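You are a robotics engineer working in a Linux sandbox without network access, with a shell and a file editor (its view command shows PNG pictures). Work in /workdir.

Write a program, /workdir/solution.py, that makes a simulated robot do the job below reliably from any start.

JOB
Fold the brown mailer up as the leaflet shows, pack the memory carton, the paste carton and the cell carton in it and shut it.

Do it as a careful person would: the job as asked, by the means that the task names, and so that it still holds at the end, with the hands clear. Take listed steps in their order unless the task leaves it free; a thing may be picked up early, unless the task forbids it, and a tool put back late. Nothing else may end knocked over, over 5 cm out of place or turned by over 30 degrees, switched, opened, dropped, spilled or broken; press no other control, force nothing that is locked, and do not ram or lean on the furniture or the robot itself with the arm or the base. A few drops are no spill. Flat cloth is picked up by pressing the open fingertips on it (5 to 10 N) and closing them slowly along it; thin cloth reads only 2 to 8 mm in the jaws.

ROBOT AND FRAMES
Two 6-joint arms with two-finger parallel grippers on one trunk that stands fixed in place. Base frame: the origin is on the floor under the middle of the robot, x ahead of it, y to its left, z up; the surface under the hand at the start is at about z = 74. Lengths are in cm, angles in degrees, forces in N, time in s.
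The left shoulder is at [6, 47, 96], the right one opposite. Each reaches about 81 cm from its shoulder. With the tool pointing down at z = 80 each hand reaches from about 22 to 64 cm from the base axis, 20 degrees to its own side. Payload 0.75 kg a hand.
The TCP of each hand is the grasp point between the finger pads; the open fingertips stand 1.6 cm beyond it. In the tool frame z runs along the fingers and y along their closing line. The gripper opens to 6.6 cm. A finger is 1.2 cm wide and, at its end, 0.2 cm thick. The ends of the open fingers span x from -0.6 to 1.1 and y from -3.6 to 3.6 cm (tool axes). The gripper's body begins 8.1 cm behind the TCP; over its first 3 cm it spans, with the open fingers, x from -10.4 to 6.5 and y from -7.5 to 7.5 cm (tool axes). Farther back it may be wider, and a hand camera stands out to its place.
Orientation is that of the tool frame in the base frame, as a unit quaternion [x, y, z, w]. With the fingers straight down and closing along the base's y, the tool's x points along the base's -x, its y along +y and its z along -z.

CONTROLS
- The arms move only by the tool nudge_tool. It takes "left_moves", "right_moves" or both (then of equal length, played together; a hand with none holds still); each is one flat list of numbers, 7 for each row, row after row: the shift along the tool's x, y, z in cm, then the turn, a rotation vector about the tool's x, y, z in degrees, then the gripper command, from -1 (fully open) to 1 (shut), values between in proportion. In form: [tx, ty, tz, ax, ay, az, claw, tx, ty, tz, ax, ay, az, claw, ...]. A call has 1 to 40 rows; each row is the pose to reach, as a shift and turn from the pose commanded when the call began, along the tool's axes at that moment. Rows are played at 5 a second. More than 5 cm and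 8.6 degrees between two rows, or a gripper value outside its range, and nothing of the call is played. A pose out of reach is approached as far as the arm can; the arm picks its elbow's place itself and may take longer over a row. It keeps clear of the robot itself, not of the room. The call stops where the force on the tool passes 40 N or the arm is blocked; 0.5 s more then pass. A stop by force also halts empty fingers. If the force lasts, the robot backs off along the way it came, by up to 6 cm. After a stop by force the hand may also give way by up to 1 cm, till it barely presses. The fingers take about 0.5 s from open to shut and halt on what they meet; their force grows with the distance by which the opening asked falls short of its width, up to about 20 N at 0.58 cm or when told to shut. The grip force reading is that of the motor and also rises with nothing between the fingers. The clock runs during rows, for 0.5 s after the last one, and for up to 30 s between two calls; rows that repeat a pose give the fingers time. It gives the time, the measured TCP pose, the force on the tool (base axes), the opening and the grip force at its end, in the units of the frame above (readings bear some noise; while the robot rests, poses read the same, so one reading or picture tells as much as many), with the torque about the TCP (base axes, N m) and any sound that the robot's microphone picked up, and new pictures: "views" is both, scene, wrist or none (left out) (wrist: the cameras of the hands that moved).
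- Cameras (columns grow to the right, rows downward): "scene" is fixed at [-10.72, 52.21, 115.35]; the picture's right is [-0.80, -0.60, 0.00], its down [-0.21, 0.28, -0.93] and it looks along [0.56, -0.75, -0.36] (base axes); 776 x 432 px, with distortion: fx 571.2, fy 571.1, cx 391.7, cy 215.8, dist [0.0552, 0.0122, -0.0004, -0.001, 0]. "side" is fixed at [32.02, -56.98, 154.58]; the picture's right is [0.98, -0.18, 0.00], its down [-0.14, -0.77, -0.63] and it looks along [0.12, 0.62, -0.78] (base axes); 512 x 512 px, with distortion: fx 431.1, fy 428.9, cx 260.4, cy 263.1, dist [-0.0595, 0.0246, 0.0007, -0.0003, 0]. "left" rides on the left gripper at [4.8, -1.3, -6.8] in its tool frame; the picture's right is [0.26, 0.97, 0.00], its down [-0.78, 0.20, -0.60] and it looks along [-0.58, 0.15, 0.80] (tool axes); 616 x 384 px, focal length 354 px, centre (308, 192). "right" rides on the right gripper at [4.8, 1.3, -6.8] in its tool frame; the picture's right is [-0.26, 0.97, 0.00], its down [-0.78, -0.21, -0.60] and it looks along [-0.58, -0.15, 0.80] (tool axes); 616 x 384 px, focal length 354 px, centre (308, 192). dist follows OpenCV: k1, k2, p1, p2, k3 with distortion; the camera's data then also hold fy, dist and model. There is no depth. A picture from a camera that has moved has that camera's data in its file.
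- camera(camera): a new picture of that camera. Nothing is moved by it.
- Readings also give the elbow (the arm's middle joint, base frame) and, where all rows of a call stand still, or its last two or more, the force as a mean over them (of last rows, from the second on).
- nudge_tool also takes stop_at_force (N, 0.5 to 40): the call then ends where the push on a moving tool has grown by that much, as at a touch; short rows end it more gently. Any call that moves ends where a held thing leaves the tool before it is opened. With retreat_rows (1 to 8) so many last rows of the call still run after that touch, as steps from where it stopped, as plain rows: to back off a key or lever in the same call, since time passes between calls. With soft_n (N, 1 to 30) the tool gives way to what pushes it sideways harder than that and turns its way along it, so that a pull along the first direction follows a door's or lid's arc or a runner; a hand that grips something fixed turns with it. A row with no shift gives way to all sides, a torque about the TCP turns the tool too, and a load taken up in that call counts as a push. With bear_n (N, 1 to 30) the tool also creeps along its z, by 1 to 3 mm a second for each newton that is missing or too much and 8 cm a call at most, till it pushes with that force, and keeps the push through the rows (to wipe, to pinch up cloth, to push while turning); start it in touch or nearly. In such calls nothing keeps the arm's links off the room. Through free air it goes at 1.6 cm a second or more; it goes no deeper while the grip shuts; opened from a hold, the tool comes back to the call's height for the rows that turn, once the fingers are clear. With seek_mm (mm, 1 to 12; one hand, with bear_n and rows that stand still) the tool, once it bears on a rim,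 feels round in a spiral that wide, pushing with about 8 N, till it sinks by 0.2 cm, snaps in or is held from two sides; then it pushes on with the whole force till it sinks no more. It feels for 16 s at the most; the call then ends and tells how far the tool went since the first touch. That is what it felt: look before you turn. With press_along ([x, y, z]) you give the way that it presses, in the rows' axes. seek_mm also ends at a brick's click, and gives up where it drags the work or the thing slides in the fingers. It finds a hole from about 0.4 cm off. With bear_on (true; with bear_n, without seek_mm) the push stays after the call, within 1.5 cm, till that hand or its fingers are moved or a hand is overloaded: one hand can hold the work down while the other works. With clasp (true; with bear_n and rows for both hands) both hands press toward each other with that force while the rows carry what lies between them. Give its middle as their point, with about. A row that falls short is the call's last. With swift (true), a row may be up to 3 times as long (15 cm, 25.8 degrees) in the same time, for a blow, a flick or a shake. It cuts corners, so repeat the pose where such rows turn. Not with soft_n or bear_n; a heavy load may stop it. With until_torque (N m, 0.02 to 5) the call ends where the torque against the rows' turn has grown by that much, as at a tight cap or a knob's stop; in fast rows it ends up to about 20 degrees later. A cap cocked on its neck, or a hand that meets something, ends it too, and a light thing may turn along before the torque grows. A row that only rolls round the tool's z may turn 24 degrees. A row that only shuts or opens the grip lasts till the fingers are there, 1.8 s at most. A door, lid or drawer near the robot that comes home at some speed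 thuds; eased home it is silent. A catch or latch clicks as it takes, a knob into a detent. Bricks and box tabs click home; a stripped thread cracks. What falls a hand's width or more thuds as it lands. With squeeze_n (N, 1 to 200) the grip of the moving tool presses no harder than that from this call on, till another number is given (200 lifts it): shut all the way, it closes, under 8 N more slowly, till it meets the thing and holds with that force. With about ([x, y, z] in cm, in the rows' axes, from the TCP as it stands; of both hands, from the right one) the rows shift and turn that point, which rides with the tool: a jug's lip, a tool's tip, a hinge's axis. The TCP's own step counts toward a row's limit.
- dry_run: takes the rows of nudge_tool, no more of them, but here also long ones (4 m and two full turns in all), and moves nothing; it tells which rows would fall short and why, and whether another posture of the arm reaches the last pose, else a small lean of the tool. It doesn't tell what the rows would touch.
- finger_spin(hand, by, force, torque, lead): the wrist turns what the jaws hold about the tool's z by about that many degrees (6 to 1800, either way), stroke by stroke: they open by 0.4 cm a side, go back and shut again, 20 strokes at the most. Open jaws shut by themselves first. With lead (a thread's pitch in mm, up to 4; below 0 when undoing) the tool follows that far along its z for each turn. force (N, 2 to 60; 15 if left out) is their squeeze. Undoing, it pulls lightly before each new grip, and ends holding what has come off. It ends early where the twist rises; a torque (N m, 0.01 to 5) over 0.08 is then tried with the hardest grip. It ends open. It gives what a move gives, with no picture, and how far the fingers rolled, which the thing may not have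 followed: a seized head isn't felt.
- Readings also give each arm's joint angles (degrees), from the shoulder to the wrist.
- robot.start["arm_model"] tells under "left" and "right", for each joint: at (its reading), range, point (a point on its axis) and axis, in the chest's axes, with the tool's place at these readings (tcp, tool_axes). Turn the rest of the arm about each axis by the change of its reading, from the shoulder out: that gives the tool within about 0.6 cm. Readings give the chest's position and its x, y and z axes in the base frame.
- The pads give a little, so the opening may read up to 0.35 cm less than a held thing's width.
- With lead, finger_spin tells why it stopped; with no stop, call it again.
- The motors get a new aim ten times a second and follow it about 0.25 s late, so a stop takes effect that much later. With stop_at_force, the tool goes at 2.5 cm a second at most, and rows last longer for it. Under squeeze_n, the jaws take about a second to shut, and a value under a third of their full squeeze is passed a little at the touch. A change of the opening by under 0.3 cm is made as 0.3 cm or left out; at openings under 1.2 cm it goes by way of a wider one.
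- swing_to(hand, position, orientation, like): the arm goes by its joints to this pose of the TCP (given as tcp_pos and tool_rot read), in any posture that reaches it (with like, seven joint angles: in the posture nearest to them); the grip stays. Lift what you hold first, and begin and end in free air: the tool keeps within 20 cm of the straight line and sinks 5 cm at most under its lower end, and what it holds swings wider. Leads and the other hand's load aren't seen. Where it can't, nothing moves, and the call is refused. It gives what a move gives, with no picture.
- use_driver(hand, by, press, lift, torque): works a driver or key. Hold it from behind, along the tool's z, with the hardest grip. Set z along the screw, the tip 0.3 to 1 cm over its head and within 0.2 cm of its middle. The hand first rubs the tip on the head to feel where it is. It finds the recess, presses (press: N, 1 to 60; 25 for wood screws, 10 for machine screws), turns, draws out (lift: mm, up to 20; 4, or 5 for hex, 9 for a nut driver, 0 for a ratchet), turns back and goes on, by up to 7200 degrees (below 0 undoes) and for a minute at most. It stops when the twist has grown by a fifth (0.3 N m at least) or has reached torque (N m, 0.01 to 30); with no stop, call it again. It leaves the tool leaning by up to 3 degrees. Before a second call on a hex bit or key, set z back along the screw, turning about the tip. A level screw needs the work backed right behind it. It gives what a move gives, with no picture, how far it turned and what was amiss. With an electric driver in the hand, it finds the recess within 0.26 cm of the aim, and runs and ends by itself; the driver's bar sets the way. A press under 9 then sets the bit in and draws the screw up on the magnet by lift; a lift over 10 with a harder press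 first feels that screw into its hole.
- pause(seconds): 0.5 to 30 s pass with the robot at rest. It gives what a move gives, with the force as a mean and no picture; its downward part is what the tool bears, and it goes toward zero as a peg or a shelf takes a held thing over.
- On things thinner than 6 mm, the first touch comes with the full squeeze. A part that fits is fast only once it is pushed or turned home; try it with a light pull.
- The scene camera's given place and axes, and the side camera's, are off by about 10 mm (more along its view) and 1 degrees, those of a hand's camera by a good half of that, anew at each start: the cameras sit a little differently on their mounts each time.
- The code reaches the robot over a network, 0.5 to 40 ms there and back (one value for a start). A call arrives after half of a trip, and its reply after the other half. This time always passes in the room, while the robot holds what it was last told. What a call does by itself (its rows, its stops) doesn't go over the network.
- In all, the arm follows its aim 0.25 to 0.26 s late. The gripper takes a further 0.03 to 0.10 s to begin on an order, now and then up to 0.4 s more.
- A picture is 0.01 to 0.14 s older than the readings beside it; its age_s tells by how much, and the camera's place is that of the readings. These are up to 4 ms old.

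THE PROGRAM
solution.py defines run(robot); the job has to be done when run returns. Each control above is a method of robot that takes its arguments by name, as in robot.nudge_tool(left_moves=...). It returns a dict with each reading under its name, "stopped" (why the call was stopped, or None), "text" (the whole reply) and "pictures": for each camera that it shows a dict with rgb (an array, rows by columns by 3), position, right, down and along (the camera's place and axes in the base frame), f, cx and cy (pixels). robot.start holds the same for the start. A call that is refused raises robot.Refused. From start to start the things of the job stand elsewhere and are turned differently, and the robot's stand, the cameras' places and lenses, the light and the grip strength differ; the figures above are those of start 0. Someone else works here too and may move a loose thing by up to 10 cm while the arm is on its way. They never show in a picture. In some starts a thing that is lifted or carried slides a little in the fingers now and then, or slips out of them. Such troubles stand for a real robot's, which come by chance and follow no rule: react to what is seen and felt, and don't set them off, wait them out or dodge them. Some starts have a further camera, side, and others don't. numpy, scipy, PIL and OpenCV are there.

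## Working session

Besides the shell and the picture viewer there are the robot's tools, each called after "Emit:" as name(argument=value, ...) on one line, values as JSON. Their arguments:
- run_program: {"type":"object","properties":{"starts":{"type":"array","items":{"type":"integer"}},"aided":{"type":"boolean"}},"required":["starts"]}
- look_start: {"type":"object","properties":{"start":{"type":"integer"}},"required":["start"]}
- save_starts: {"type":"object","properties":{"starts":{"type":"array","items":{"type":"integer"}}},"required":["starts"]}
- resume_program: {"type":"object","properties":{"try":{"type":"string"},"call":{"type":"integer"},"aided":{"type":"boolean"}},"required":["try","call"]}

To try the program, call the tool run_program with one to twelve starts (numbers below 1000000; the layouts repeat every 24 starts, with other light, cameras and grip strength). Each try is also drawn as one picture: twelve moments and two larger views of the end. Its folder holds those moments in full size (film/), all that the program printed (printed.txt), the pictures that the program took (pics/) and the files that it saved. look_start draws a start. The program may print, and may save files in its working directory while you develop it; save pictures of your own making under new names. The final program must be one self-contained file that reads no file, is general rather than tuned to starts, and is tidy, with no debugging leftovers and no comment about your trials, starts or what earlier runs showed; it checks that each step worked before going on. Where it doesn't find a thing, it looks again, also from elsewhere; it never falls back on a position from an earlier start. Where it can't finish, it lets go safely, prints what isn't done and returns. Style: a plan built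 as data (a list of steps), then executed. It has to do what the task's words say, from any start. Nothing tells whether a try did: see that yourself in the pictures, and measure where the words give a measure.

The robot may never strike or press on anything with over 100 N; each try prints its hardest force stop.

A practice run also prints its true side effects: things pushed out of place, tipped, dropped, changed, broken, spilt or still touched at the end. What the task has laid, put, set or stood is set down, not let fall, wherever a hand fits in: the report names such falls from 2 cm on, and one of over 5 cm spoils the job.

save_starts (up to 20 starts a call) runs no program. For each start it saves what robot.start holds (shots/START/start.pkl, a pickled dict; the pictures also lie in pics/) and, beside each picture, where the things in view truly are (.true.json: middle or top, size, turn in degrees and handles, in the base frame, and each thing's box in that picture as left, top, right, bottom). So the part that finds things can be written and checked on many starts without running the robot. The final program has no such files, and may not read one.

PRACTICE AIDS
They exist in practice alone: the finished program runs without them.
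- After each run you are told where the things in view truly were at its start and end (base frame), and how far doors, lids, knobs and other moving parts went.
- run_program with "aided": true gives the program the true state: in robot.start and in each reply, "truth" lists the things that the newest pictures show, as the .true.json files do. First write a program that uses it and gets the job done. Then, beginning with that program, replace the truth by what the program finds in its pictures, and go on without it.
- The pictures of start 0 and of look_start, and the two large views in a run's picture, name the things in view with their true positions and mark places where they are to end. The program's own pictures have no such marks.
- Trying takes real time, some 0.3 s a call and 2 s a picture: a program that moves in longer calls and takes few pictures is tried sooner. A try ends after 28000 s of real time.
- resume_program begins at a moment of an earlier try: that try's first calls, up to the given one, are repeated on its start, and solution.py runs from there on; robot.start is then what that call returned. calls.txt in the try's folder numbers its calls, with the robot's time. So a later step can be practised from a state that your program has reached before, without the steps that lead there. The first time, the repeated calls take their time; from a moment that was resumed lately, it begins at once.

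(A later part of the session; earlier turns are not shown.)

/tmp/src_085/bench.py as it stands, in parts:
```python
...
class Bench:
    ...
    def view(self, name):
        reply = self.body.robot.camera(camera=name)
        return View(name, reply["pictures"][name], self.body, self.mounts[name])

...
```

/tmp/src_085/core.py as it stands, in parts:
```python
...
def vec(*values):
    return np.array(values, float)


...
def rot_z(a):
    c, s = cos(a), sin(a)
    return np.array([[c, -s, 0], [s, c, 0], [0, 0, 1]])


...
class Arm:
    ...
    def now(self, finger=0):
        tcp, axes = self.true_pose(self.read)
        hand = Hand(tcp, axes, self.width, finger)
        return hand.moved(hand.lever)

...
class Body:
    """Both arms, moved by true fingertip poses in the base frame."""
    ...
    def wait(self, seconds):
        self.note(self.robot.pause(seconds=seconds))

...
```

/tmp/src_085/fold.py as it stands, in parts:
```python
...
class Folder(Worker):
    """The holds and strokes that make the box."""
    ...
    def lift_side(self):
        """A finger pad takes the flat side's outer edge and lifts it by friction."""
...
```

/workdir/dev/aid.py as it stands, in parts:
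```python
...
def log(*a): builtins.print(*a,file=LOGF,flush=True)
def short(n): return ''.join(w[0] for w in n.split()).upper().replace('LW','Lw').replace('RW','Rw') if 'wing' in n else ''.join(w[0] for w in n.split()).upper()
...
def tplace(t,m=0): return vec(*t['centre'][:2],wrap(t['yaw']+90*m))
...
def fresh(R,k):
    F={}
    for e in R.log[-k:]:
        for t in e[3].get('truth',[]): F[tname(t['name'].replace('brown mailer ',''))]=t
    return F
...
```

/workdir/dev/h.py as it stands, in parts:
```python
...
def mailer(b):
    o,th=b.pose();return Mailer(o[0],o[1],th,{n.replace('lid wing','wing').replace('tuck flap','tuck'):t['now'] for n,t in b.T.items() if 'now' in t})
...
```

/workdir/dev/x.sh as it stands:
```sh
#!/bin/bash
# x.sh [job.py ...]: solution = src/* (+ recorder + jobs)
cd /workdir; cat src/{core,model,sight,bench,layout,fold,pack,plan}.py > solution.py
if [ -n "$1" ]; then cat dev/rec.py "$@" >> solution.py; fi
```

```bash
cd /workdir; ls runs/085_start304 | head; cat runs/085_start304/printed.txt; sed -n 255,345p runs/085_start304/calls.txt | cut -c1-260; cat dev/liftf.py; cat dev/d.py
```

```text
calls.txt
film
film.png
pics
printed.txt
solution.py
Not done: press the right side wall home; press the left side wall home; pack the cartons; bend the right wing in; bend the left wing in; bend the tuck; shut the lid; press the lid home
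255 434.0 s nudge_tool
256 435.5 s nudge_tool
257 437.4 s nudge_tool
258 445.9 s pause
259 449.8 s nudge_tool
260 453.1 s nudge_tool
261 453.1 s camera
262 453.1 s camera
263 453.1 s camera
264 453.2 s camera
265 459.1 s nudge_tool
266 462.0 s nudge_tool
267 464.3 s nudge_tool
268 464.3 s camera
269 464.4 s camera
270 466.5 s nudge_tool
271 468.0 s nudge_tool
272 469.1 s nudge_tool
273 469.1 s camera
274 469.2 s camera
275 469.2 s camera
276 469.2 s camera
277 472.2 s nudge_tool
278 473.7 s nudge_tool
279 475.2 s nudge_tool
280 477.1 s nudge_tool
281 485.7 s pause
282 489.4 s nudge_tool
283 491.9 s nudge_tool
284 491.9 s camera
285 491.9 s camera
286 492.0 s camera
287 492.0 s camera
288 497.6 s nudge_tool
289 499.1 s nudge_tool
290 501.1 s nudge_tool
291 503.0 s nudge_tool
292 511.5 s pause
293 515.4 s nudge_tool
294 518.1 s nudge_tool
295 518.1 s camera
296 518.2 s camera
297 518.2 s camera
298 518.2 s camera
299 529.1 s nudge_tool
300 530.0 s nudge_tool
301 531.7 s nudge_tool
302 534.1 s nudge_tool
303 537.8 s nudge_tool
304 539.9 s nudge_tool
305 542.3 s nudge_tool
306 542.3 s camera
307 542.3 s camera
308 542.3 s camera
309 542.4 s camera
310 548.5 s nudge_tool
311 549.4 s nudge_tool
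312 551.1 s nudge_tool
313 553.0 s nudge_tool
314 556.7 s nudge_tool
315 558.9 s nudge_tool
316 561.2 s nudge_tool
317 561.2 s camera
318 561.2 s camera
319 561.2 s camera
320 561.3 s camera
321 566.1 s nudge_tool
322 567.0 s nudge_tool
323 568.8 s nudge_tool
324 570.7 s nudge_tool
325 574.4 s nudge_tool
326 576.5 s nudge_tool
327 578.9 s nudge_tool
328 578.9 s camera
329 578.9 s camera
330 578.9 s camera
331 578.9 s camera
332 582.9 s nudge_tool
333 585.4 s nudge_tool
334 587.6 s nudge_tool
335 587.6 s camera
336 587.6 s camera
337 587.6 s camera
338 587.7 s camera
# liftf.py glob : the lift_side strokes
exec(open('/workdir/dev/d.py').read().split("if __name__")[0])
import glob,io,contextlib,os
for run in sorted(glob.glob('/workdir/runs/'+sys.argv[1])):
    name=run.split('/')[-1]
    if not os.path.exists(run+'/states.pkl'): continue
    marks=[(int(l.split()[0][1:]),l) for l in open(run+'/log.txt') if l[0]=='#']
    for (a,l),(b,_) in zip(marks,marks[1:]):
        if f'lift the {sys.argv[2]} side' not in l: continue
        f=io.StringIO()
        with contextlib.redirect_stdout(f): details(name,a+1,b)
        L=f.getvalue().split('\n')
        def s(x):
            p=x.split('|')[-1].split();return p[2 if sys.argv[2]=='left' else 3]+p[4]+' '.join(p[5:8])
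        import re
        print(name[:3],name[9:],*(s(x) for x in L[2:5] if '|' in x),re.findall(sys.argv[2][0].upper()+r'OW=\d+',f.getvalue())[1:])
# d.py run from to [side]: per-call details in the mailer's frame
exec(open('/workdir/dev/v.py').read())
_a=open('/workdir/dev/aid.py').read();exec(_a[_a.index('def short'):_a.index('Worker.__eq__')])
def load(run):
    R=Replay(run);S=pickle.load(open(f'/workdir/runs/{run}/states.pkl','rb'));return R,S
def bench_at(R,S,s,n):
    st=dict(R.get(0),pictures=S['pictures'])
    for h in SIDES:
        a=s['arms'][h];st.update({h+'_tcp_pos':a['read'][0],h+'_tool_rot':Rotation.from_matrix(a['read'][1]).as_quat(),h+'_grip_width':a['width'],h+'_wrist_force':a['force']})
    B=Bench(Rb(st));restore(B,pickle.loads(pickle.dumps(s)));return B
def views_at(R,B,n,k):
    i=[e[0] for e in R.log].index(n);V=[]
    for j in range(i-k+1,i+1):
        for c,p in R.get(j)['pictures'].items(): V.append(View(c,p,B.body,B.mounts[c]))
    return V
def details(run,a,b,sides=None):
    R,S=load(run);tr=[t for t in S['tracks'] if 'creases' in t and 'brown mailer' in t['F']];t=min(tr,key=lambda t:abs(t['n']-a));B=bench_at(R,S,t['state'],a)
    g=np.median([u['place'][:2]-u['F']['brown mailer']['centre'][:2] for u in sorted(tr,key=lambda t:abs(t['n']-a))[:5]],0);said={}
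    for n,name,k,e,T in R.log:
        if not a<=n<=b or name=='camera': continue
        m=T['brown mailer'];p=tplace(m,1);o=vec(*p[:2]+g,74);M=rot_z(p[2]);s=f"#{n} M{p[0]:.1f},{p[1]:.1f},{p[2]:.0f}"+(f",t{m['tilt']}" if m['tilt'] else '')
        for c,v in T.items():
            if 'now' in v and abs(said.get(c,0)-v['now'])>1.5: said[c]=v['now'];s+=f" {short(tname(c))}={v['now']:.0f}"
        for h in SIDES:
            if h+'_moves' in k or sides and h[0] in sides:
                A=B.body[h];A.take(e);s+=f" |{h[0]}{len(k.get(h+'_moves',[]))//7} w{A.width:.1f} "+' '.join(str((M.T@(A.now(f).tip-o)).round(1).tolist()).replace(' ','') for f in((1,-1) if A.width>.5 else(0,)))+f" F{(M.T@A.force).round().astype(int).tolist()}".replace(', ',',')
        print(s,*[l for l in e['text'].split('\n') if 'hear' in l],str(e['stopped'] or '')[:60])
if __name__=='__main__' and len(sys.argv)>3 and sys.argv[0].endswith('d.py'): details(sys.argv[1],int(sys.argv[2]),int(sys.argv[3]),*sys.argv[4:])
```

```bash
cd /workdir; cat src/core.py
```

```text
"""Folds the brown mailer, packs the three cartons in it and shuts it."""
import re
from contextlib import contextmanager, suppress
from copy import copy
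from dataclasses import dataclass, field, replace
from functools import partial
from itertools import cycle, product
from typing import Callable

import cv2
import numpy as np
from scipy.ndimage import map_coordinates
from scipy.spatial.distance import cdist
from scipy.spatial.transform import Rotation

# ---------------------------------------------------------------- geometry

TABLE = 74.0
SIDES = {"left": 1, "right": -1}
OTHER = {"left": "right", "right": "left"}


class Failed(Exception):
    """A step did not come out as it should."""


class Unreachable(Failed):
    """No way was found to make a move."""


class Stopped(Failed):
    """The robot ended a move early."""


def vec(*values):
    return np.array(values, float)


def unit(v):
    return np.asarray(v, float) / np.linalg.norm(v)


def sin(degrees):
    return np.sin(np.radians(degrees))


def cos(degrees):
    return np.cos(np.radians(degrees))


def wrap(degrees):
    return (degrees + 180) % 360 - 180


def rot_x(a):
    c, s = cos(a), sin(a)
    return np.array([[1, 0, 0], [0, c, -s], [0, s, c]])


def rot_y(a):
    c, s = cos(a), sin(a)
    return np.array([[c, 0, s], [0, 1, 0], [-s, 0, c]])


def rot_z(a):
    c, s = cos(a), sin(a)
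    return np.array([[c, -s, 0], [s, c, 0], [0, 0, 1]])


def rot(vector):
    return Rotation.from_rotvec(vector, degrees=True).as_matrix()


def turn_between(a, b):
    """Rotation vector in degrees, in the axes of a, that leads from a to b."""
    return Rotation.from_matrix(a.T @ b).as_rotvec(degrees=True)


def heading(azimuth):
    return vec(cos(azimuth), sin(azimuth), 0)


def facing(along, closing):
    """Tool axes with the fingers `along`, closing as nearly along `closing` as may be."""
    y = unit(closing - along * (closing @ along))
    return np.column_stack([np.cross(y, along), y, along])


def aim(azimuth, tilt, camera):
    """Tool axes: down with the hand camera toward the azimuth `camera`, then
    tilted so that the fingertips lead toward `azimuth`."""
    x = heading(camera)
    down = np.column_stack([x, np.cross([0, 0, -1], x), [0, 0, -1]])
    return rot(heading(azimuth - 90) * tilt) @ down


# ---------------------------------------------------------------- the arms

UPPER_ARM = vec(5.955, 0, 30)
FOREARM = 30.0
WRIST_TO_TCP = 19.97
OPEN = 6.6

# For each joint: its limits and the room wanted from them, its stiffness (N m a radian),
# and how far it trails its aim under the arm's weight and by friction.
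JOINT_LOW = vec(-170, -100, 16, -172, 6, -172)
JOINT_HIGH = vec(170, 68, 174, 172, 123, 172)
JOINT_ROOM = vec(20, 6, 14, 50, 14, 25)
JOINT_STIFFNESS = vec(43, 265, 227, 10, 37, 10.4)
JOINT_SAG = vec(0, 2.37, 1.49, 7.45, 2.58, 0)
JOINT_DRAG = vec(0.08, 0, 0.33, 0.13, 0.17, 0.13)

# Balls (x, y, z, radius) about the TCP that have to stay off the robot's base,
# the base's front edge (x, z), and the gripper's corners that may meet the table.
HAND_BALLS = np.array([[x, y * s, z, r] for s in (1, -1) for x, y, z, r in (
    (0, 0, 2.2, 2.4), (0, 3.6, -4.6, 3.9), (0, 5.2, -8.6, 3.6), (5.4, 1.4, -8, 1.5),
    (-10, 1, -11.1, 2.3), (-0.6, 0, -18.4, 4.8), (0, 0, -14, 4.2), (0.2, 3.5, -0.2, 2.1))])
BASE_EDGE = vec(16.7, 82.3)
HAND_CORNERS = np.array([[x, y * s, z] for s in (1, -1) for x, y, z in (
    (2, 7.5, -8.1), (-2, 7.5, -8.1), (6.3, 2.5, -7.5), (-11, 3, -11))])


def shoulder(side):
    return vec(6, 47 * SIDES[side], 96)


def forward(side, q, jacobian=False):
    """TCP position and tool axes for six joint angles."""
    g, root = -SIDES[side], shoulder(side)
    waist = rot_z(g * q[0])
    upper = waist @ rot_y(q[1])
    lower = upper @ rot_y(q[2])
    rolled = lower @ rot_z(g * q[3])
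    hand = rolled @ rot_y(q[4])
    elbow = root + upper @ UPPER_ARM
    wrist = elbow + lower[:, 2] * FOREARM
    tcp = wrist + hand[:, 2] * WRIST_TO_TCP
    if not jacobian:
        return tcp, hand @ rot_z(g * q[5])
    axes = np.array([g * waist[:, 2], waist[:, 1], upper[:, 1],
                     g * lower[:, 2], rolled[:, 1], g * hand[:, 2]])
    return axes, np.array([root, root, elbow, wrist, wrist, wrist])


def inverse(side, tcp, axes):
    """Joint angles, elbow up, for a tool pose; beyond the arm's length, with the elbow straight."""
    g, length = -SIDES[side], np.linalg.norm(UPPER_ARM)
    wrist = tcp - axes[:, 2] * WRIST_TO_TCP - shoulder(side)
    bend = (wrist @ wrist - length ** 2 - FOREARM ** 2) / (2 * FOREARM * length)
    bend = np.degrees(np.arccos(np.clip(bend, -1, 1)))
    crank = np.degrees(np.arctan2(UPPER_ARM[0], UPPER_ARM[2]))
    waist = np.degrees(np.arctan2(wrist[1], wrist[0]))
    lift = np.degrees(np.arctan2(np.hypot(*wrist[:2]), wrist[2])
                      - np.arctan2(FOREARM * sin(bend), length + FOREARM * cos(bend))) - crank
    w = (rot_z(waist) @ rot_y(lift + bend + crank)).T @ axes
    hand = np.degrees([g * np.arctan2(w[1, 2], w[0, 2]), np.arccos(np.clip(w[2, 2], -1, 1)),
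                       g * np.arctan2(w[2, 1], -w[2, 0])])
    return np.r_[g * waist, lift, bend + crank, hand]


@dataclass
class Hand:
    """Where a hand is to be. `tip` is the point between the fingertips, or,
    with `finger` = +-1, the inner edge of the fingertip on that side of the
    tool's y. `push` is the force to put on what the tip touches."""
    tip: np.ndarray
    axes: np.ndarray
    width: float = 0.0
    finger: int = 0
    push: np.ndarray = field(default_factory=lambda: np.zeros(3))
    shut: bool = False

    @property
    def lever(self):
        return self.axes @ vec(0.31, self.finger * self.width / 2, 1.6)

    @property
    def tcp(self):
        return self.tip - self.lever

    @property
    def claw(self):
        return 1.0 if self.shut else float(np.clip(1 - 2 * self.width / OPEN, -1, 1))

    def by_finger(self, finger):
        other = replace(self, finger=finger)
        return replace(other, tip=self.tcp + other.lever)

    def moved(self, shift, **changes):
        return replace(self, tip=self.tip + shift, **changes)

    def raised(self, height, **changes):
        return self.moved(vec(0, 0, height), push=np.zeros(3), **changes)

    def backed(self, distance, **changes):
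        return self.moved(-self.axes[:, 2] * distance, push=np.zeros(3), **changes)

    def pushing(self, force):
        """The same pose, bearing down with this force."""
        return replace(self, push=vec(0, 0, -force))

    def opened(self, width):
        return replace(self.by_finger(0), width=width, shut=False, push=np.zeros(3))

    def toward(self, end, part):
        """The pose that lies this part of the way to `end`."""
        start = self.by_finger(end.finger)
        return replace(end, tip=start.tip + (end.tip - start.tip) * part,
                       axes=start.axes @ rot(turn_between(start.axes, end.axes) * part),
                       width=start.width + (end.width - start.width) * part,
                       push=start.push + (end.push - start.push) * part)


def camera_pose(picture):
    axes = np.column_stack([picture["right"], picture["down"], picture["along"]])
    return vec(*picture["position"]), Rotation.from_matrix(axes).as_matrix()


class Arm:
    """One arm: how its readings differ from its real pose, and what it was last told."""

    def __init__(self, side, reading):
        self.side = side
        self.offset = np.zeros(6)
        self.shift = np.zeros(3)
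        self.drift = np.zeros(6)
        self.take(reading)
        self.restart()
        (tcp, tool), (eye, axes) = self.read, camera_pose(reading["pictures"][side])
        self.lens = tool.T @ (eye - tcp), tool.T @ axes

    def take(self, reading):
        self.read = (vec(*reading[self.side + "_tcp_pos"]),
                     Rotation.from_quat(reading[self.side + "_tool_rot"]).as_matrix())
        self.width = reading[self.side + "_grip_width"]
        self.force = vec(*reading[self.side + "_wrist_force"])

    def restart(self, shut=False):
        """After a stop the robot keeps the pose that it measures, so its command lies above that by about the sag."""
        q = inverse(self.side, *self.read)
        self.goal, self.anchored = replace(self.now(), shut=shut), False
        self.command = forward(self.side, q - 0.8 * self.sag(q, self.goal))

    def true_pose(self, read):
        tcp, axes = forward(self.side, inverse(self.side, *read) + self.offset)
        return tcp + self.shift, axes

    def now(self, finger=0):
        tcp, axes = self.true_pose(self.read)
        hand = Hand(tcp, axes, self.width, finger)
        return hand.moved(hand.lever)

    def joints(self, hand):
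        """True joint angles for a pose, or None where the arm can't take it."""
        q = inverse(self.side, hand.tcp - self.shift, hand.axes)
        if (q - self.offset < JOINT_LOW).any() or (q - self.offset > JOINT_HIGH).any():
            return None
        return q

    def ease(self, hands):
        """How well the arm can follow these poses: below 0 not at all, 1 with room to spare."""
        worst, last = 1.0, None
        for hand in hands:
            tcp = hand.tcp
            q = inverse(self.side, tcp - self.shift, hand.axes) - self.offset
            if q[2] < JOINT_LOW[2]:
                return -9.0
            gap = (tcp + HAND_BALLS[:, :3] @ hand.axes.T)[:, ::2] - BASE_EDGE
            base = np.linalg.norm(np.maximum(gap, 0), axis=1) + np.minimum(gap.max(1), 0)
            table = tcp[2] + (HAND_CORNERS @ hand.axes[2]).min() - TABLE
            worst = min(worst, *(np.minimum(q - JOINT_LOW, JOINT_HIGH - q) / JOINT_ROOM),
                        ((base - HAND_BALLS[:, 3]).min() - 0.5) / 2, (table - 0.5) / 1.5)
            if last is not None and np.abs(q - last).max() > 150:
                return -9.0
            last = q
        return worst

    def flight(self, start, goal, count=None):
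        """Poses from start to goal by way of the joints, never below the tip's straight line."""
        start, last = start.by_finger(goal.finger), self.joints(goal)
        first = inverse(self.side, start.tcp - self.shift, start.axes)
        if last is None:
            raise Failed(f"the {self.side} arm can't reach {goal.tip.round(1)}")
        count = count or 1 + int(max(np.abs(last - first).max() / 7, np.linalg.norm(goal.tip - start.tip) / 4))
        poses = []
        for part in np.arange(1, count + 1) / count:
            tcp, axes = forward(self.side, first + (last - first) * part)
            hand = replace(goal, tip=tcp + self.shift, axes=axes)
            hand = hand.moved(hand.lever)
            poses.append(hand.raised(max(start.toward(goal, part).tip[2] - hand.tip[2], 0)))
        return poses

    def torques(self, q, point, force):
        axes, points = forward(self.side, q, jacobian=True)
        return (np.cross(point - points, force) * axes).sum(1) / 100

    def give(self, q, hand):
        """How far the soft joints must be led on to exert the hand's push."""
        return np.degrees(self.torques(q, hand.tip, hand.push) / JOINT_STIFFNESS)

    def sag(self, q, hand):
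        """How far the joints give under the arm's weight."""
        return JOINT_SAG * self.torques(q, hand.tcp - 13 * hand.axes[:, 2], vec(0, 0, -1))

    def lag(self, q, hand):
        """How far the joints stay behind their aim: they sag, and they rub
        against their drift, the shoulder by its load."""
        sag = self.sag(q, hand)
        return self.drift * (JOINT_DRAG + sag * (0, 0.71, 0, 0, 0, 0)) - sag

    def commands(self, hands):
        """Poses to ask for so that the arm truly passes through these."""
        last = inverse(self.side, self.goal.tcp - self.shift, self.goal.axes)
        last = last + self.give(last, self.goal)
        poses = []
        for hand in hands:
            q = self.joints(hand)
            if q is None:
                raise Failed(f"the {self.side} arm can't reach {hand.tip.round(1)}")
            q = q + self.give(q, hand)
            self.drift = np.clip(self.drift + wrap(q - last) / 0.1, -1, 1)
            poses.append(forward(self.side, q - self.offset + self.lag(q, hand)))
            last = q
        return poses


class Body:
    """Both arms, moved by true fingertip poses in the base frame."""

    def __init__(self, robot):
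        self.robot = robot
        self.reply = robot.start
        self.arms = {side: Arm(side, robot.start) for side in SIDES}
        self.clicked = self.carrying = False

    def __getitem__(self, side):
        return self.arms[side]

    def note(self, reply):
        self.reply = reply
        for arm in self.arms.values():
            arm.take(reply)
        self.clicked |= "click" in reply["text"]

    def wait(self, seconds):
        self.note(self.robot.pause(seconds=seconds))

    def choose(self, side, poses, *choices, room=lambda hands: 1):
        """The first values among the choices with which `poses` comes easily to the arm.
        `room` rates the poses' distance from other things as Arm.ease does the joints'."""
        best = (-np.inf, None)
        for ranks in product(*(range(len(values)) for values in choices)):
            values, handicap = [options[rank] for options, rank in zip(choices, ranks)], 0.04 * sum(ranks)
            if 1 - handicap > best[0]:
                ease = self[side].ease(hands := poses(*values))
                if ease > 0 and (ease := min(ease, room(hands))) > 0 and ease - handicap > best[0]:
                    best = (ease - handicap, values)
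        if best[1] is None:
            raise Unreachable(f"the {side} arm can't reach {hands[-1].tip.round(1)}")
        return best[1]

    def move(self, step=3.0, turn=7.0, dwell=0, squeeze=None, **ways):
        """Leads each hand named through its list of poses, in step with the other."""
        ways = {side: way if isinstance(way, list) else [way] for side, way in ways.items()}
        rows = {side: [self[side].goal] for side in ways}
        for k in range(max(map(len, ways.values()))):
            legs = {side: (rows[side][-1], way[min(k, len(way) - 1)]) for side, way in ways.items()}
            count = max(max(np.linalg.norm(b.tip - a.by_finger(b.finger).tip) / step,
                            np.linalg.norm(turn_between(a.axes, b.axes)) / turn,
                            np.linalg.norm(b.push - a.push) / 5, 1) for a, b in legs.values())
            count = int(np.ceil(count - 1e-6))
            for side, (a, b) in legs.items():
                rows[side] += [a.toward(b, (i + 1) / count) for i in range(count)]
        self.play({side: way[1:] + way[-1:] * dwell for side, way in rows.items()}, squeeze)

    def play(self, rows, squeeze=None):
        """Sends rows of hand poses. Where card merely slides in the fingers the
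        robot stops and drops both hands' aims; they are then taken up again."""
        poses = {side: self[side].commands(way) for side, way in rows.items()}
        todo = [{side: (*poses[side][k], way[k]) for side, way in rows.items()}
                for k in range(len(next(iter(rows.values()))))]
        options, slides = {"squeeze_n": squeeze} if squeeze else {}, 0
        while todo:
            todo = self.split(todo)
            aims = {side: (*arm.command, arm.goal) for side, arm in self.arms.items()}
            try:
                self.send(todo[:40], options)
                todo = todo[40:]
            except Stopped as stop:
                row, slides = re.search(r"row (\d+).*left the tool", str(stop)), slides + 1
                if row is None or slides > 3 or self.carrying:
                    raise
                todo = [{**aims, **step} for step in todo[max(int(row[1]) - 1, 0):]]

    def split(self, todo):
        """The same way in rows that are short enough for the robot."""
        last, plan = {side: arm.command for side, arm in self.arms.items()}, []
        for step in todo:
            legs = {side: (tcp - last[side][0], turn_between(last[side][1], axes))
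                    for side, (tcp, axes, _) in step.items()}
            count = 1 + int(max(max(np.linalg.norm(shift) / 4.9, np.linalg.norm(turn) / 8.5)
                                for shift, turn in legs.values()))
            plan += [{side: (last[side][0] + shift * part, last[side][1] @ rot(turn * part), step[side][2])
                      for side, (shift, turn) in legs.items()} for part in np.arange(1, count + 1) / count]
            last = step
        return plan

    def send(self, plan, options):
        call = dict(options)
        for side in plan[0]:
            origin, frame = self[side].command
            call[side + "_moves"] = [
                float(value) for tcp, axes, hand in (row[side] for row in plan)
                for value in (*frame.T @ (tcp - origin), *turn_between(frame, axes), hand.claw)]
        try:
            self.note(self.robot.nudge_tool(**call))
        except self.robot.Refused as refusal:
            raise Failed(str(refusal)) from refusal
        for side, (tcp, axes, hand) in plan[-1].items():
            self[side].command, self[side].goal = (tcp, axes), hand
        stopped, shortfalls = self.reply["stopped"], re.findall(r"short by (\d+\.?\d*) cm", self.reply["text"])
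        if stopped or max(map(float, shortfalls), default=0) > 1.5:
            for side in SIDES if stopped else plan[0]:
                self[side].restart(self[side].goal.shut or any(row[side][2].shut for row in plan if side in row))
                if not stopped:
                    self.anchor(side)
            raise Stopped(str(stopped or "a pose was out of reach"))
        for side in plan[0]:
            self[side].anchored &= not shortfalls

    def anchor(self, side):
        """Rows count from the robot's own command; this makes it exactly the one that is reckoned with here."""
        arm, (tcp, axes) = self[side], self[side].command
        with suppress(self.robot.Refused):
            self.note(self.robot.swing_to(hand=side, position=tcp.tolist(), like=self.reply[side + "_joint angles"],
                                          orientation=Rotation.from_matrix(axes).as_quat().tolist()))
            arm.anchored = not self.reply["stopped"]

    def swing(self, dwell=0, **goals):
        """Takes each hand named through free air to its goal."""
        for side in goals:
            if not self[side].anchored:
                self.anchor(side)
        count = max(len(self[side].flight(self[side].goal, goal)) for side, goal in goals.items())
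        rows = {side: self[side].flight(self[side].goal, goal, count) for side, goal in goals.items()}
        self.play({side: way + way[-1:] * dwell for side, way in rows.items()})


class Frame:
    """Axes in which poses are written. Mirrored axes turn the left hand's poses into the right hand's."""

    def __init__(self, origin, axes):
        self.origin, self.axes = origin, axes
        self.sign = int(np.sign(np.linalg.det(axes)))

    def __call__(self, tip, axes, width=0.0, finger=0, push=(0, 0, 0), shut=False):
        return Hand(self.origin + self.axes @ tip, self.axes @ axes * (1, self.sign, 1),
                    width, finger * self.sign, self.axes @ push, shut)
```

```bash
cd /workdir; cat dev/aid.py; cat dev/rec.py; cat runs/087*/log.txt | head -30; cat runs/087*/calls.txt | tail -25
```

```text
# ---- dev: logging, truth override, resume
import builtins
AID=globals().get('AID',False);RESUME=globals().get('RESUME');UPTO=globals().get('UPTO');FROM=globals().get('FROM')
STATES={};TRACKS=[];LOGF=open('log.txt','w')
def log(*a): builtins.print(*a,file=LOGF,flush=True)
def short(n): return ''.join(w[0] for w in n.split()).upper().replace('LW','Lw').replace('RW','Rw') if 'wing' in n else ''.join(w[0] for w in n.split()).upper()
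def tname(n): return n.replace('lid wing','wing').replace('tuck flap','tuck')
def tplace(t,m=0): return vec(*t['centre'][:2],wrap(t['yaw']+90*m))
def state(B):
    return pickle.loads(pickle.dumps(dict(mounts=B.mounts,place=B.mailer.place,folds=B.folds,cartons={n:c.place for n,c in B.cartons.items()},
        table=None if B.table is None else np.packbits([B.table,B.tables]),flat=B.flat_place,blanks=[b.place for b in B.blanks],locked=B.locked,laid=B.laid,
        holder=B.holder and (B.holder[0].side,B.holder[1].__name__),T=B.body.robot.T,
        arms={h:dict(offset=a.offset,shift=a.shift,drift=a.drift,lens=a.lens,command=a.command,read=a.read,width=a.width,force=a.force,goal=dict(a.goal.__dict__)) for h,a in B.body.arms.items()})))
def restore(B,s,folders=None):
    B.mounts=s['mounts'];B.mailer.place[:]=s['place'];B.folds.update(s['folds']);B.flat_place=s['flat'];B.blanks=[Mailer(p) for p in s['blanks']];B.locked=s['locked'];B.seated=set(B.locked)
    for n,p in s['cartons'].items(): B.cartons[n].place[:]=p
    B.laid=s.get('laid') or {n for n in CARTONS if B.mailer.holds(B.cartons[n])}
    if s['table'] is not None: B.table,B.tables=np.unpackbits(s['table'])[:2*CELLS[...,0].size].reshape(2,*CELLS.shape[:2])>0;B.clutter=hindrance(B)>0
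    for h,d in s['arms'].items(): B.body[h].__dict__.update(d,goal=Hand(**d['goal']))
    B.holder=s['holder'] and (Folder(B,s['holder'][0]),getattr(Folder,s['holder'][1]))
Worker.__eq__=lambda a,b:a.side==b.side
def fresh(R,k):
    F={}
    for e in R.log[-k:]:
        for t in e[3].get('truth',[]): F[tname(t['name'].replace('brown mailer ',''))]=t
    return F
_track=Bench.track;SAID={}
def track(B,views):
    outcomes=B.outcomes;R=B.body.robot;s=state(B);t0=time.process_time();err=None;creases=list(outcomes[0])
    try: _track(B,views)
    except Failed as e: err=e
    F=fresh(R,len(views));TRACKS.append(dict(n=R.n,k=len(views),creases=creases,outcomes=outcomes,state=s,F=F,place=B.mailer.place.copy(),folds=dict(B.folds)))
    o=f'  #{R.n} t{B.body.reply["time_s"]:.0f} cpu{time.process_time()-t0:.1f}'
    if 'brown mailer' in F:
        m=F['brown mailer'];p=tplace(m,1);d=B.mailer.place[:3]-p;d[2]=wrap(d[2]);o+=f" M{p.round(1).tolist()} e{d.round(1).tolist()}"+(f" tilt{m['tilt']}" if m['tilt'] else '')
    for n in CREASES:
        if n in F:
            v=F[n]['now'];d=B.folds[n]-v
            if abs(SAID.get(n,0)-v)>2.5 or abs(d)>5 or n in creases: o+=f' {short(n)}={v:.0f}'+(f'({d:+.0f})' if abs(d)>3 else '');SAID[n]=v
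            if AID: B.folds[n]=v
        elif n in creases: o+=f' {short(n)}=?({B.folds[n]:.0f})'
    log(o.replace(', ',','),err or '')
    if err and not AID: raise err
Bench.track=track
_fit=Bench.fit_carton
def fit_carton(B,name,views,*a,**k):
    R=B.body.robot;s=state(B);ok=_fit(B,name,views,*a,**k);t=R.T.get(name+' carton');c=B.cartons[name];o=f'  #{R.n} {name}{"" if c.size[1]>c.size[2] else "/side"} {ok:.2f} {c.place.round(1).tolist()}'
    TRACKS.append(dict(n=R.n,k=len(views),carton=name,state=s,F=fresh(R,len(views)),place=c.place.copy(),a=a,kw=k))
    if t:
        d=np.r_[c.point(0,0,c.size[2]/2)-t['centre'],(c.place[2]-t['yaw']+90)%180-90];o+=f" e{d.round(1).tolist()} tilt{t['tilt']}"
    log(o.replace(', ',','));return ok
Bench.fit_carton=fit_carton
_note=Body.note
def note(b,r):
    _note(b,r);x=[l for l in r['text'].split('\n') if 'hear' in l]
    if x or r['stopped']: log(f'  #{b.robot.n}',*x,str(r['stopped'] or '')[:110])
Body.note=note
_achieve=achieve
def achieve(B,step):
    if not hasattr(step,'raw'):
        step.raw=step.act
        def act():
            R=B.body.robot;STATES[R.n]=dict(state(B),top=B.top);log(f'#{R.n} {step.what}')
            try: step.raw()
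            except Failed as e: log(f'  #{R.n} FAILED {e}');raise
        step.act=act
    return _achieve(B,step)
def print(*a): pass
def run(robot):
    R=Rec(robot);first=0
    if RESUME:
        old=pickle.load(open(f'/workdir/runs/{RESUME[0]}/states.pkl','rb'));s=old['states'][RESUME[1]];R.n=RESUME[1];R.T=s['T'];first=s['top']
        R.start=dict(robot.start,pictures=old['pictures'])
        for h in SIDES:
            a=s['arms'][h];R.start.update({h+'_tcp_pos':a['read'][0],h+'_tool_rot':Rotation.from_matrix(a['read'][1]).as_quat(),h+'_grip_width':a['width'],h+'_wrist_force':a['force']})
        R.start.setdefault('time_s',0)
    B=Bench(R);end='END'
    if RESUME: restore(B,s)
    try:
        if 'job' in globals(): B.top=first;job(B)
        else:
            for B.top,step in enumerate(make_plan(B)):
                if B.top<first: continue
                if step.what==UPTO: STATES[R.n]=dict(state(B),top=B.top);break
                if not achieve(B,step): recover(B);end='NOT DONE '+step.what;break
    except Exception:
        import traceback;end=traceback.format_exc()[-600:]
    finally:
        log(f'#{R.n}',end);builtins.print(end);R.save()
        pickle.dump(dict(states=STATES,tracks=TRACKS,pictures={c:dict(p,rgb=None) for c,p in R.start['pictures'].items()}),open('states.pkl','wb'))

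# ---- dev recorder
import pickle,time,sys,os
np.set_printoptions(precision=2,suppress=True,linewidth=200)
class Rec:
    def __init__(s,robot):
        s.robot=robot;s.Refused=robot.Refused;s.start=robot.start;s.log=[];s.T={};s.n=0;s.keep('start',{},robot.start)
    def keep(s,name,k,r):
        for t in r.get('truth',[]): s.T[t['name'].replace('brown mailer ','')]=t
        e={a:b for a,b in r.items() if a not in('pictures','arm_model')}
        e['pictures']={c:dict(p,rgb=cv2.imencode('.png',p['rgb'])[1]) for c,p in r.get('pictures',{}).items()}
        s.log.append((s.n,name,k,e,dict(s.T)));s.last=r
    def __getattr__(s,name):
        if name.startswith('__'): raise AttributeError(name)
        def call(**k):
            r=getattr(s.robot,name)(**k);s.n+=1;s.keep(name,k,r);return r
        return call
    def save(s): pickle.dump(s.log,open('rec.pkl','wb'))
at edge 278 M [ 41.8 -10.8   2. ] 74.1 0 tip [ -4.08 -21.18  17.44] F [ 3.  1. -5.] {'RFE': 94.0, 'RBE': 89.0}
arc2 282 M [ 41.8 -10.8   2. ] 74.1 0 tip [ -4.15 -21.12  18.92] F [ 2.  0. -6.] {'RFE': 94.0, 'RBE': 89.0}
arc4 286 M [ 41.8 -10.8   2. ] 74.1 0 tip [ -4.68 -21.14  20.52] F [ 2.  1. -6.] {'RFE': 94.0, 'RBE': 89.0}
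arc7 290 M [ 41.8 -10.8   2. ] 74.1 0 tip [ -6.81 -20.2   24.27] F [-1. -0. -5.] {'RFE': 94.0, 'RBE': 89.0}
arc40 294 M [ 41.8 -10.8   2. ] 74.1 0 tip [-11.43 -16.27  28.55] F [ 4.  1. -2.] {'RFE': 94.0, 'RBE': 89.0}
  #300 t551 cpu5.0 M[41.8,-10.8,2.0] e[-0.5,0.3,0.1] FW=89 BW=64 LFE=99 LBE=88 RFE=94 RBE=89(+4) ROW=?(1) 
#300 END
304 536.5 s pause
305 536.5 s camera
306 536.5 s camera
307 537.5 s nudge_tool
308 538.5 s pause
309 538.5 s camera
310 538.6 s camera
311 539.5 s nudge_tool
312 540.5 s pause
313 540.5 s camera
314 540.6 s camera
315 541.8 s nudge_tool
316 542.8 s pause
317 542.8 s camera
318 542.8 s camera
319 545.2 s nudge_tool
320 546.2 s pause
321 546.2 s camera
322 546.2 s camera
323 548.4 s nudge_tool
324 550.7 s nudge_tool
325 550.7 s camera
326 550.8 s camera
327 550.8 s camera
328 550.9 s camera
```

```bash
cd /workdir; sed -n 300,305p runs/087*/calls.txt; cat > /tmp/cfg.py <<'E'
RESUME=("086_start304",274)
def job(B):
    R=B.body.robot;F=Folder(B,'right');A=F.arm
    B.mailer.place[:3]=(41.3,-10.6,2.5);A.anchored=True;B.body['left'].anchored=True
    send=Body.send;n=[0]
    def show(tag):
        B.body.wait(0.5);v=[B.view(c) for c in ('right','scene','side') if c in B.mounts];T=fresh(R,3)
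        m=R.T['brown mailer'];p=tplace(m,1);o=vec(*p[:2]+(-0.5,0.3),74);M=rot_z(p[2])
        log(tag,R.n,'M',p.round(2),m['centre'][2],m['tilt'],'tip',(M.T@(A.now(-1).tip-o)).round(2),'F',(M.T@A.force).round(),{short(k):t['now'] for k,t in T.items() if 'now' in t and k.startswith('right')})
    def fake(b,plan,opt):
        n[0]+=1
        if n[0]<=4:
            for side,(tcp,axes,hand) in plan[-1].items(): b[side].command,b[side].goal=(tcp,axes),hand
            if n[0]==4: show('at edge')
        elif n[0]==5:
            for a,c in ((0,2),(2,4),(4,7),(7,40)): send(b,plan[a:c],opt);show(f'arc{c}')
        else: send(b,plan,opt)
    Body.send=fake
    F.lift_side()
E
dev/x.sh /tmp/cfg.py dev/aid.py
```

```text
300 530.0 s nudge_tool
301 531.7 s nudge_tool
302 534.1 s nudge_tool
303 535.4 s swing_to
304 536.5 s pause
305 536.5 s camera
```

Emit:
resume_program(try="085_start304", call=302, aided=true)

```text
start 304: the program ran to its end; ended at 550 s after 30 calls; force stops 0; side effects: wj mailer front is still touched; picture: runs/088_start304/film.png
truly, at the start (base frame, cm): brown mailer middle [45.2, -9.4, 74.1], turned 149.0 degrees; memory carton middle [37.0, 24.3, 74.8], turned -66.0 degrees; brown mailer inside top [45.0, -9.7, 74.3], turned 149.0 degrees; paste carton middle [32.1, 13.5, 74.9], turned 53.0 degrees; cell carton middle [57.6, 15.1, 74.8], turned 92.0 degrees; brown mailer right back ear middle [31.8, -10.7, 74.1], turned to 0.0 degrees (shut 90.0, open 0.0); brown mailer right lid wing middle [28.1, -18.2, 74.1], turned to 0.0 degrees (shut 90.0, open 0.0); brown mailer right front ear middle [40.3, 3.2, 74.1], turned to -0.0 degrees (shut 90.0, open 0.0); brown mailer right wall top middle [32.0, -1.3, 74.1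], turned to -0.0 degrees (shut 90.0, open 0.0); brown mailer right outer wall middle [35.0, -3.1, 74.1], turned to -0.0 degrees (shut 90.0, open 0.0); brown mailer right inner wall middle [29.1, 0.5, 74.1], turned to -0.0 degrees (shut 90.0, open 0.0); brown mailer back wall middle [40.9, -16.5, 74.1], turned to -0.0 degrees (shut 90.0, open 0.0); brown mailer lid middle [36.6, -23.4, 74.1], turned to -0.0 degrees (shut 90.0, open 0.0); brown mailer tuck flap middle [32.6, -30.0, 74.1], turned to 0.0 degrees (shut 90.0, open 0.0); brown mailer front wall middle [49.5, -2.3, 74.1], turned to 0.0 degrees (shut 90.0, open 0.0); brown mailer left lid wing middle [45.2, -28.6, 74.1], turned to 0.0 degrees (shut 90.0, open 0.0)
truly, at the end (base frame, cm): brown mailer middle [41.8, -10.8, 74.1], turned -88.0 degrees; memory carton middle [37.0, 24.3, 74.8], turned -66.0 degrees; brown mailer inside top [42.2, -10.8, 74.3], turned -88.0 degrees; paste carton middle [28.0, 13.6, 74.9], turned 91.0 degrees; cell carton middle [57.6, 15.1, 74.8], turned 92.0 degrees; brown mailer front wall middle [36.5, -11.0, 77.3], turned to 88.6 degrees (shut 90.0, open 0.0); brown mailer left front ear middle [38.5, -2.8, 77.2], turned to 98.6 degrees (shut 90.0, open 0.0); brown mailer left back ear middle [45.9, -2.1, 77.8], turned to 88.2 degrees (shut 90.0, open 0.0); brown mailer left outer wall middle [41.4, 1.2, 74.2], turned to 0.1 degrees (shut 90.0, open 0.0); brown mailer right front ear middle [39.1, -19.2, 77.2], turned to 94.0 degrees (shut 90.0, open 0.0); brown mailer back wall middle [48.3, -10.6, 77.0], turned to 64.3 degrees (shut 90.0, open 0.0); brown mailer right back ear middle [46.4, -19.2, 77.8], turned to 89.0 degrees (shut 90.0, open 0.0); brown mailer lid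 middle [51.8, -10.5, 84.3], turned to 0.1 degrees (shut 90.0, open 0.0); brown mailer left inner wall middle [41.2, 8.0, 74.2], turned to -0.0 degrees (shut 90.0, open 0.0); brown mailer left lid wing middle [51.5, -0.5, 84.3], turned to 0.4 degrees (shut 90.0, open 0.0); brown mailer right outer wall middle [42.1, -22.8, 74.2], turned to 0.3 degrees (shut 90.0, open 0.0)
truly, parts that move: brown mailer right back ear turns from 90 (shut) to 0 (open) degrees: 0 at the start, 0 to 89 on the way, 89 at the end; brown mailer right lid wing turns from 90 (shut) to 0 (open) degrees: 0 at the start, 0 to 0.1 on the way, 0.1 at the end; brown mailer right front ear turns from 90 (shut) to 0 (open) degrees: -0 at the start, -0 to 94 on the way, 94 at the end; brown mailer right wall top turns from 90 (shut) to 0 (open) degrees: -0 at the start, -0 to 1 on the way, 1 at the end; brown mailer right outer wall turns from 90 (shut) to 0 (open) degrees: -0 at the start, -0 to 0.3 on the way, 0.3 at the end; brown mailer right inner wall turns from 90 (shut) to 0 (open) degrees: -0 at the start, -0 to 1 on the way, 1 at the end; brown mailer back wall turns from 90 (shut) to 0 (open) degrees: -0 at the start, -0 to 64.3 on the way, 64.3 at the end; brown mailer lid turns from 90 (shut) to 0 (open) degrees: -0 at the start, -0 to 0.1 on the way, 0.1 at the end
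END
```

```bash
cd /workdir; cat runs/088*/log.txt; ls runs/088*/pics | head -40; cat dev/pc.py
```

```text
at edge 278 M [ 41.8 -10.8   2. ] 74.2 0 tip [ -2.64 -22.86  -0.22] F [-12. -18.   6.] {'RIW': 1.0, 'RWT': 1.0, 'ROW': 0.3, 'RFE': 94.0, 'RBE': 89.0}
arc2 283 M [ 41.8 -10.8   2. ] 74.2 0 tip [ -2.62 -22.84  -0.12] F [  2. -13. -18.] {'RIW': 1.0, 'RWT': 1.0, 'ROW': 0.3, 'RFE': 94.0, 'RBE': 89.0}
arc4 288 M [ 41.8 -10.8   2. ] 74.1 0 tip [ -2.73 -19.59   2.45] F [-1.  1. -8.] {'RIW': 1.0, 'RWT': 1.0, 'ROW': 0.3, 'RFE': 94.0, 'RBE': 89.0}
arc7 293 M [ 41.8 -10.8   2. ] 74.1 0 tip [ -2.77 -17.47   6.26] F [ 4.  1. -5.] {'RWT': 1.0, 'RIW': 1.0, 'ROW': 0.3, 'RFE': 94.0, 'RBE': 89.0, 'Rw': 0.1}
arc40 298 M [ 41.8 -10.8   2. ] 74.1 0 tip [ -2.7  -11.57  11.34] F [-8. -4. -1.] {'RFE': 94.0, 'RBE': 89.0, 'Rw': 0.1, 'ROW': 0.3, 'RWT': 1.0, 'RIW': 1.0}
  #304 t550 cpu3.3 M[41.8,-10.8,2.0] e[-0.5,0.3,0.2] FW=89 BW=64 LFE=99 LBE=88 RFE=94 RBE=89(+4) ROW=0 
#304 END
345_right.json
345_right.png
346_scene.json
346_scene.png
347_side.json
347_side.png
350_right.json
350_right.png
351_scene.json
351_scene.png
352_side.json
352_side.png
355_right.json
355_right.png
356_scene.json
356_scene.png
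357_side.json
357_side.png
360_right.json
360_right.png
361_scene.json
361_scene.png
362_side.json
362_side.png
365_right.json
365_right.png
366_scene.json
366_scene.png
367_side.json
367_side.png
370_scene.json
370_scene.png
371_right.json
371_right.png
372_left.json
372_left.png
373_side.json
373_side.png
# pc.py run cols scale call... : tile the pictures of camera calls of a pure run
import cv2,glob,sys,numpy as np
run=glob.glob('/workdir/runs/'+sys.argv[1])[0];cols=int(sys.argv[2]);sc=float(sys.argv[3])
calls=[int(l.split()[0]) for l in open(run+'/calls.txt') if 'camera' in l]
fs=[f for f in sorted(glob.glob(run+'/pics/*.png')) if not f.split('/')[-1].startswith('000')]
assert len(fs)==len(calls),(len(fs),len(calls))
M=dict(zip(calls,fs));ims=[]
for a in sys.argv[4:]:
    crop=None
    if '@' in a: a,c=a.split('@');crop=list(map(int,c.split(',')))
    for n in (range(int(a.split('-')[0]),int(a.split('-')[1])+1) if '-' in a else [int(a)]):
        if n in M:
            i=cv2.imread(M[n])
            if crop: i=i[crop[1]:crop[3],crop[0]:crop[2]]
            k=sc*616/i.shape[1] if i.shape[1]>=i.shape[0]*1.6 else sc*384/i.shape[0]
            i=cv2.resize(i,None,fx=k,fy=k,interpolation=cv2.INTER_CUBIC)
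            ims.append(cv2.putText(i,f"{n} {M[n].split('_')[-1][:-4]}",(5,18),0,.6,(0,255,255),2))
H=max(i.shape[0] for i in ims);W=max(i.shape[1] for i in ims);ims=[cv2.copyMakeBorder(i,0,H-i.shape[0],0,W-i.shape[1],0) for i in ims]
while len(ims)%cols: ims.append(np.zeros_like(ims[0]))
cv2.imwrite('/tmp/m.png',np.vstack([np.hstack(ims[i:i+cols]) for i in range(0,len(ims),cols)]))
```

```bash
cd /workdir; grep -n "EDGE_Y\|SIDE_Y *[,=]" src/model.py | head; python3 - <<'E'
import cv2,numpy as np
p='runs/088_start304/pics/'
a=[cv2.imread(p+n+'.png') for n in ('345_right','355_right')]
s=[cv2.resize(cv2.imread(p+n+'.png')[200:392,130:438],(616,384),interpolation=cv2.INTER_CUBIC) for n in ('347_side','357_side')]
cv2.imwrite('/tmp/m.png',np.vstack([np.hstack(a),np.hstack(s)]))
E
python3 dev/liftf.py '086*' right
```

```text
9:SIDE_Y, EAR_Y, WING_Y = 8.82, 8.5, 7.71
10:TOP_Y, INNER_Y, EDGE_Y = 15.13, 15.82, 21.8
98:                ("outer wall", "floor", SIDE_Y, [(-5.3, 8.82), (-5.3, 15.13), (5.3, 15.13), (5.3, 8.82)]),
131:        return (np.abs(corners) < (WALL_X + 0.5, SIDE_Y, WALL_HEIGHT)).all()
086 294 [-2.9,-23.0,0.0]F[-3,-2,9] [-2.7,-21.7,0.1]F[-2,-8,4] [-3.0,-11.9,11.3]F[-8,-4,0] ['ROW=30']
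086 296 [-2.5,-23.0,0.1]F[0,0,10] [-2.4,-21.7,0.1]F[-7,-10,9] [-2.8,-12.1,11.3]F[-9,-5,-1] ['ROW=31']
086 304 [-2.3,-22.9,0.0]F[-1,-1,7] [-2.3,-21.7,0.1]F[-5,-10,4] [-2.7,-12.1,11.3]F[-9,-6,0] ['ROW=31']
```

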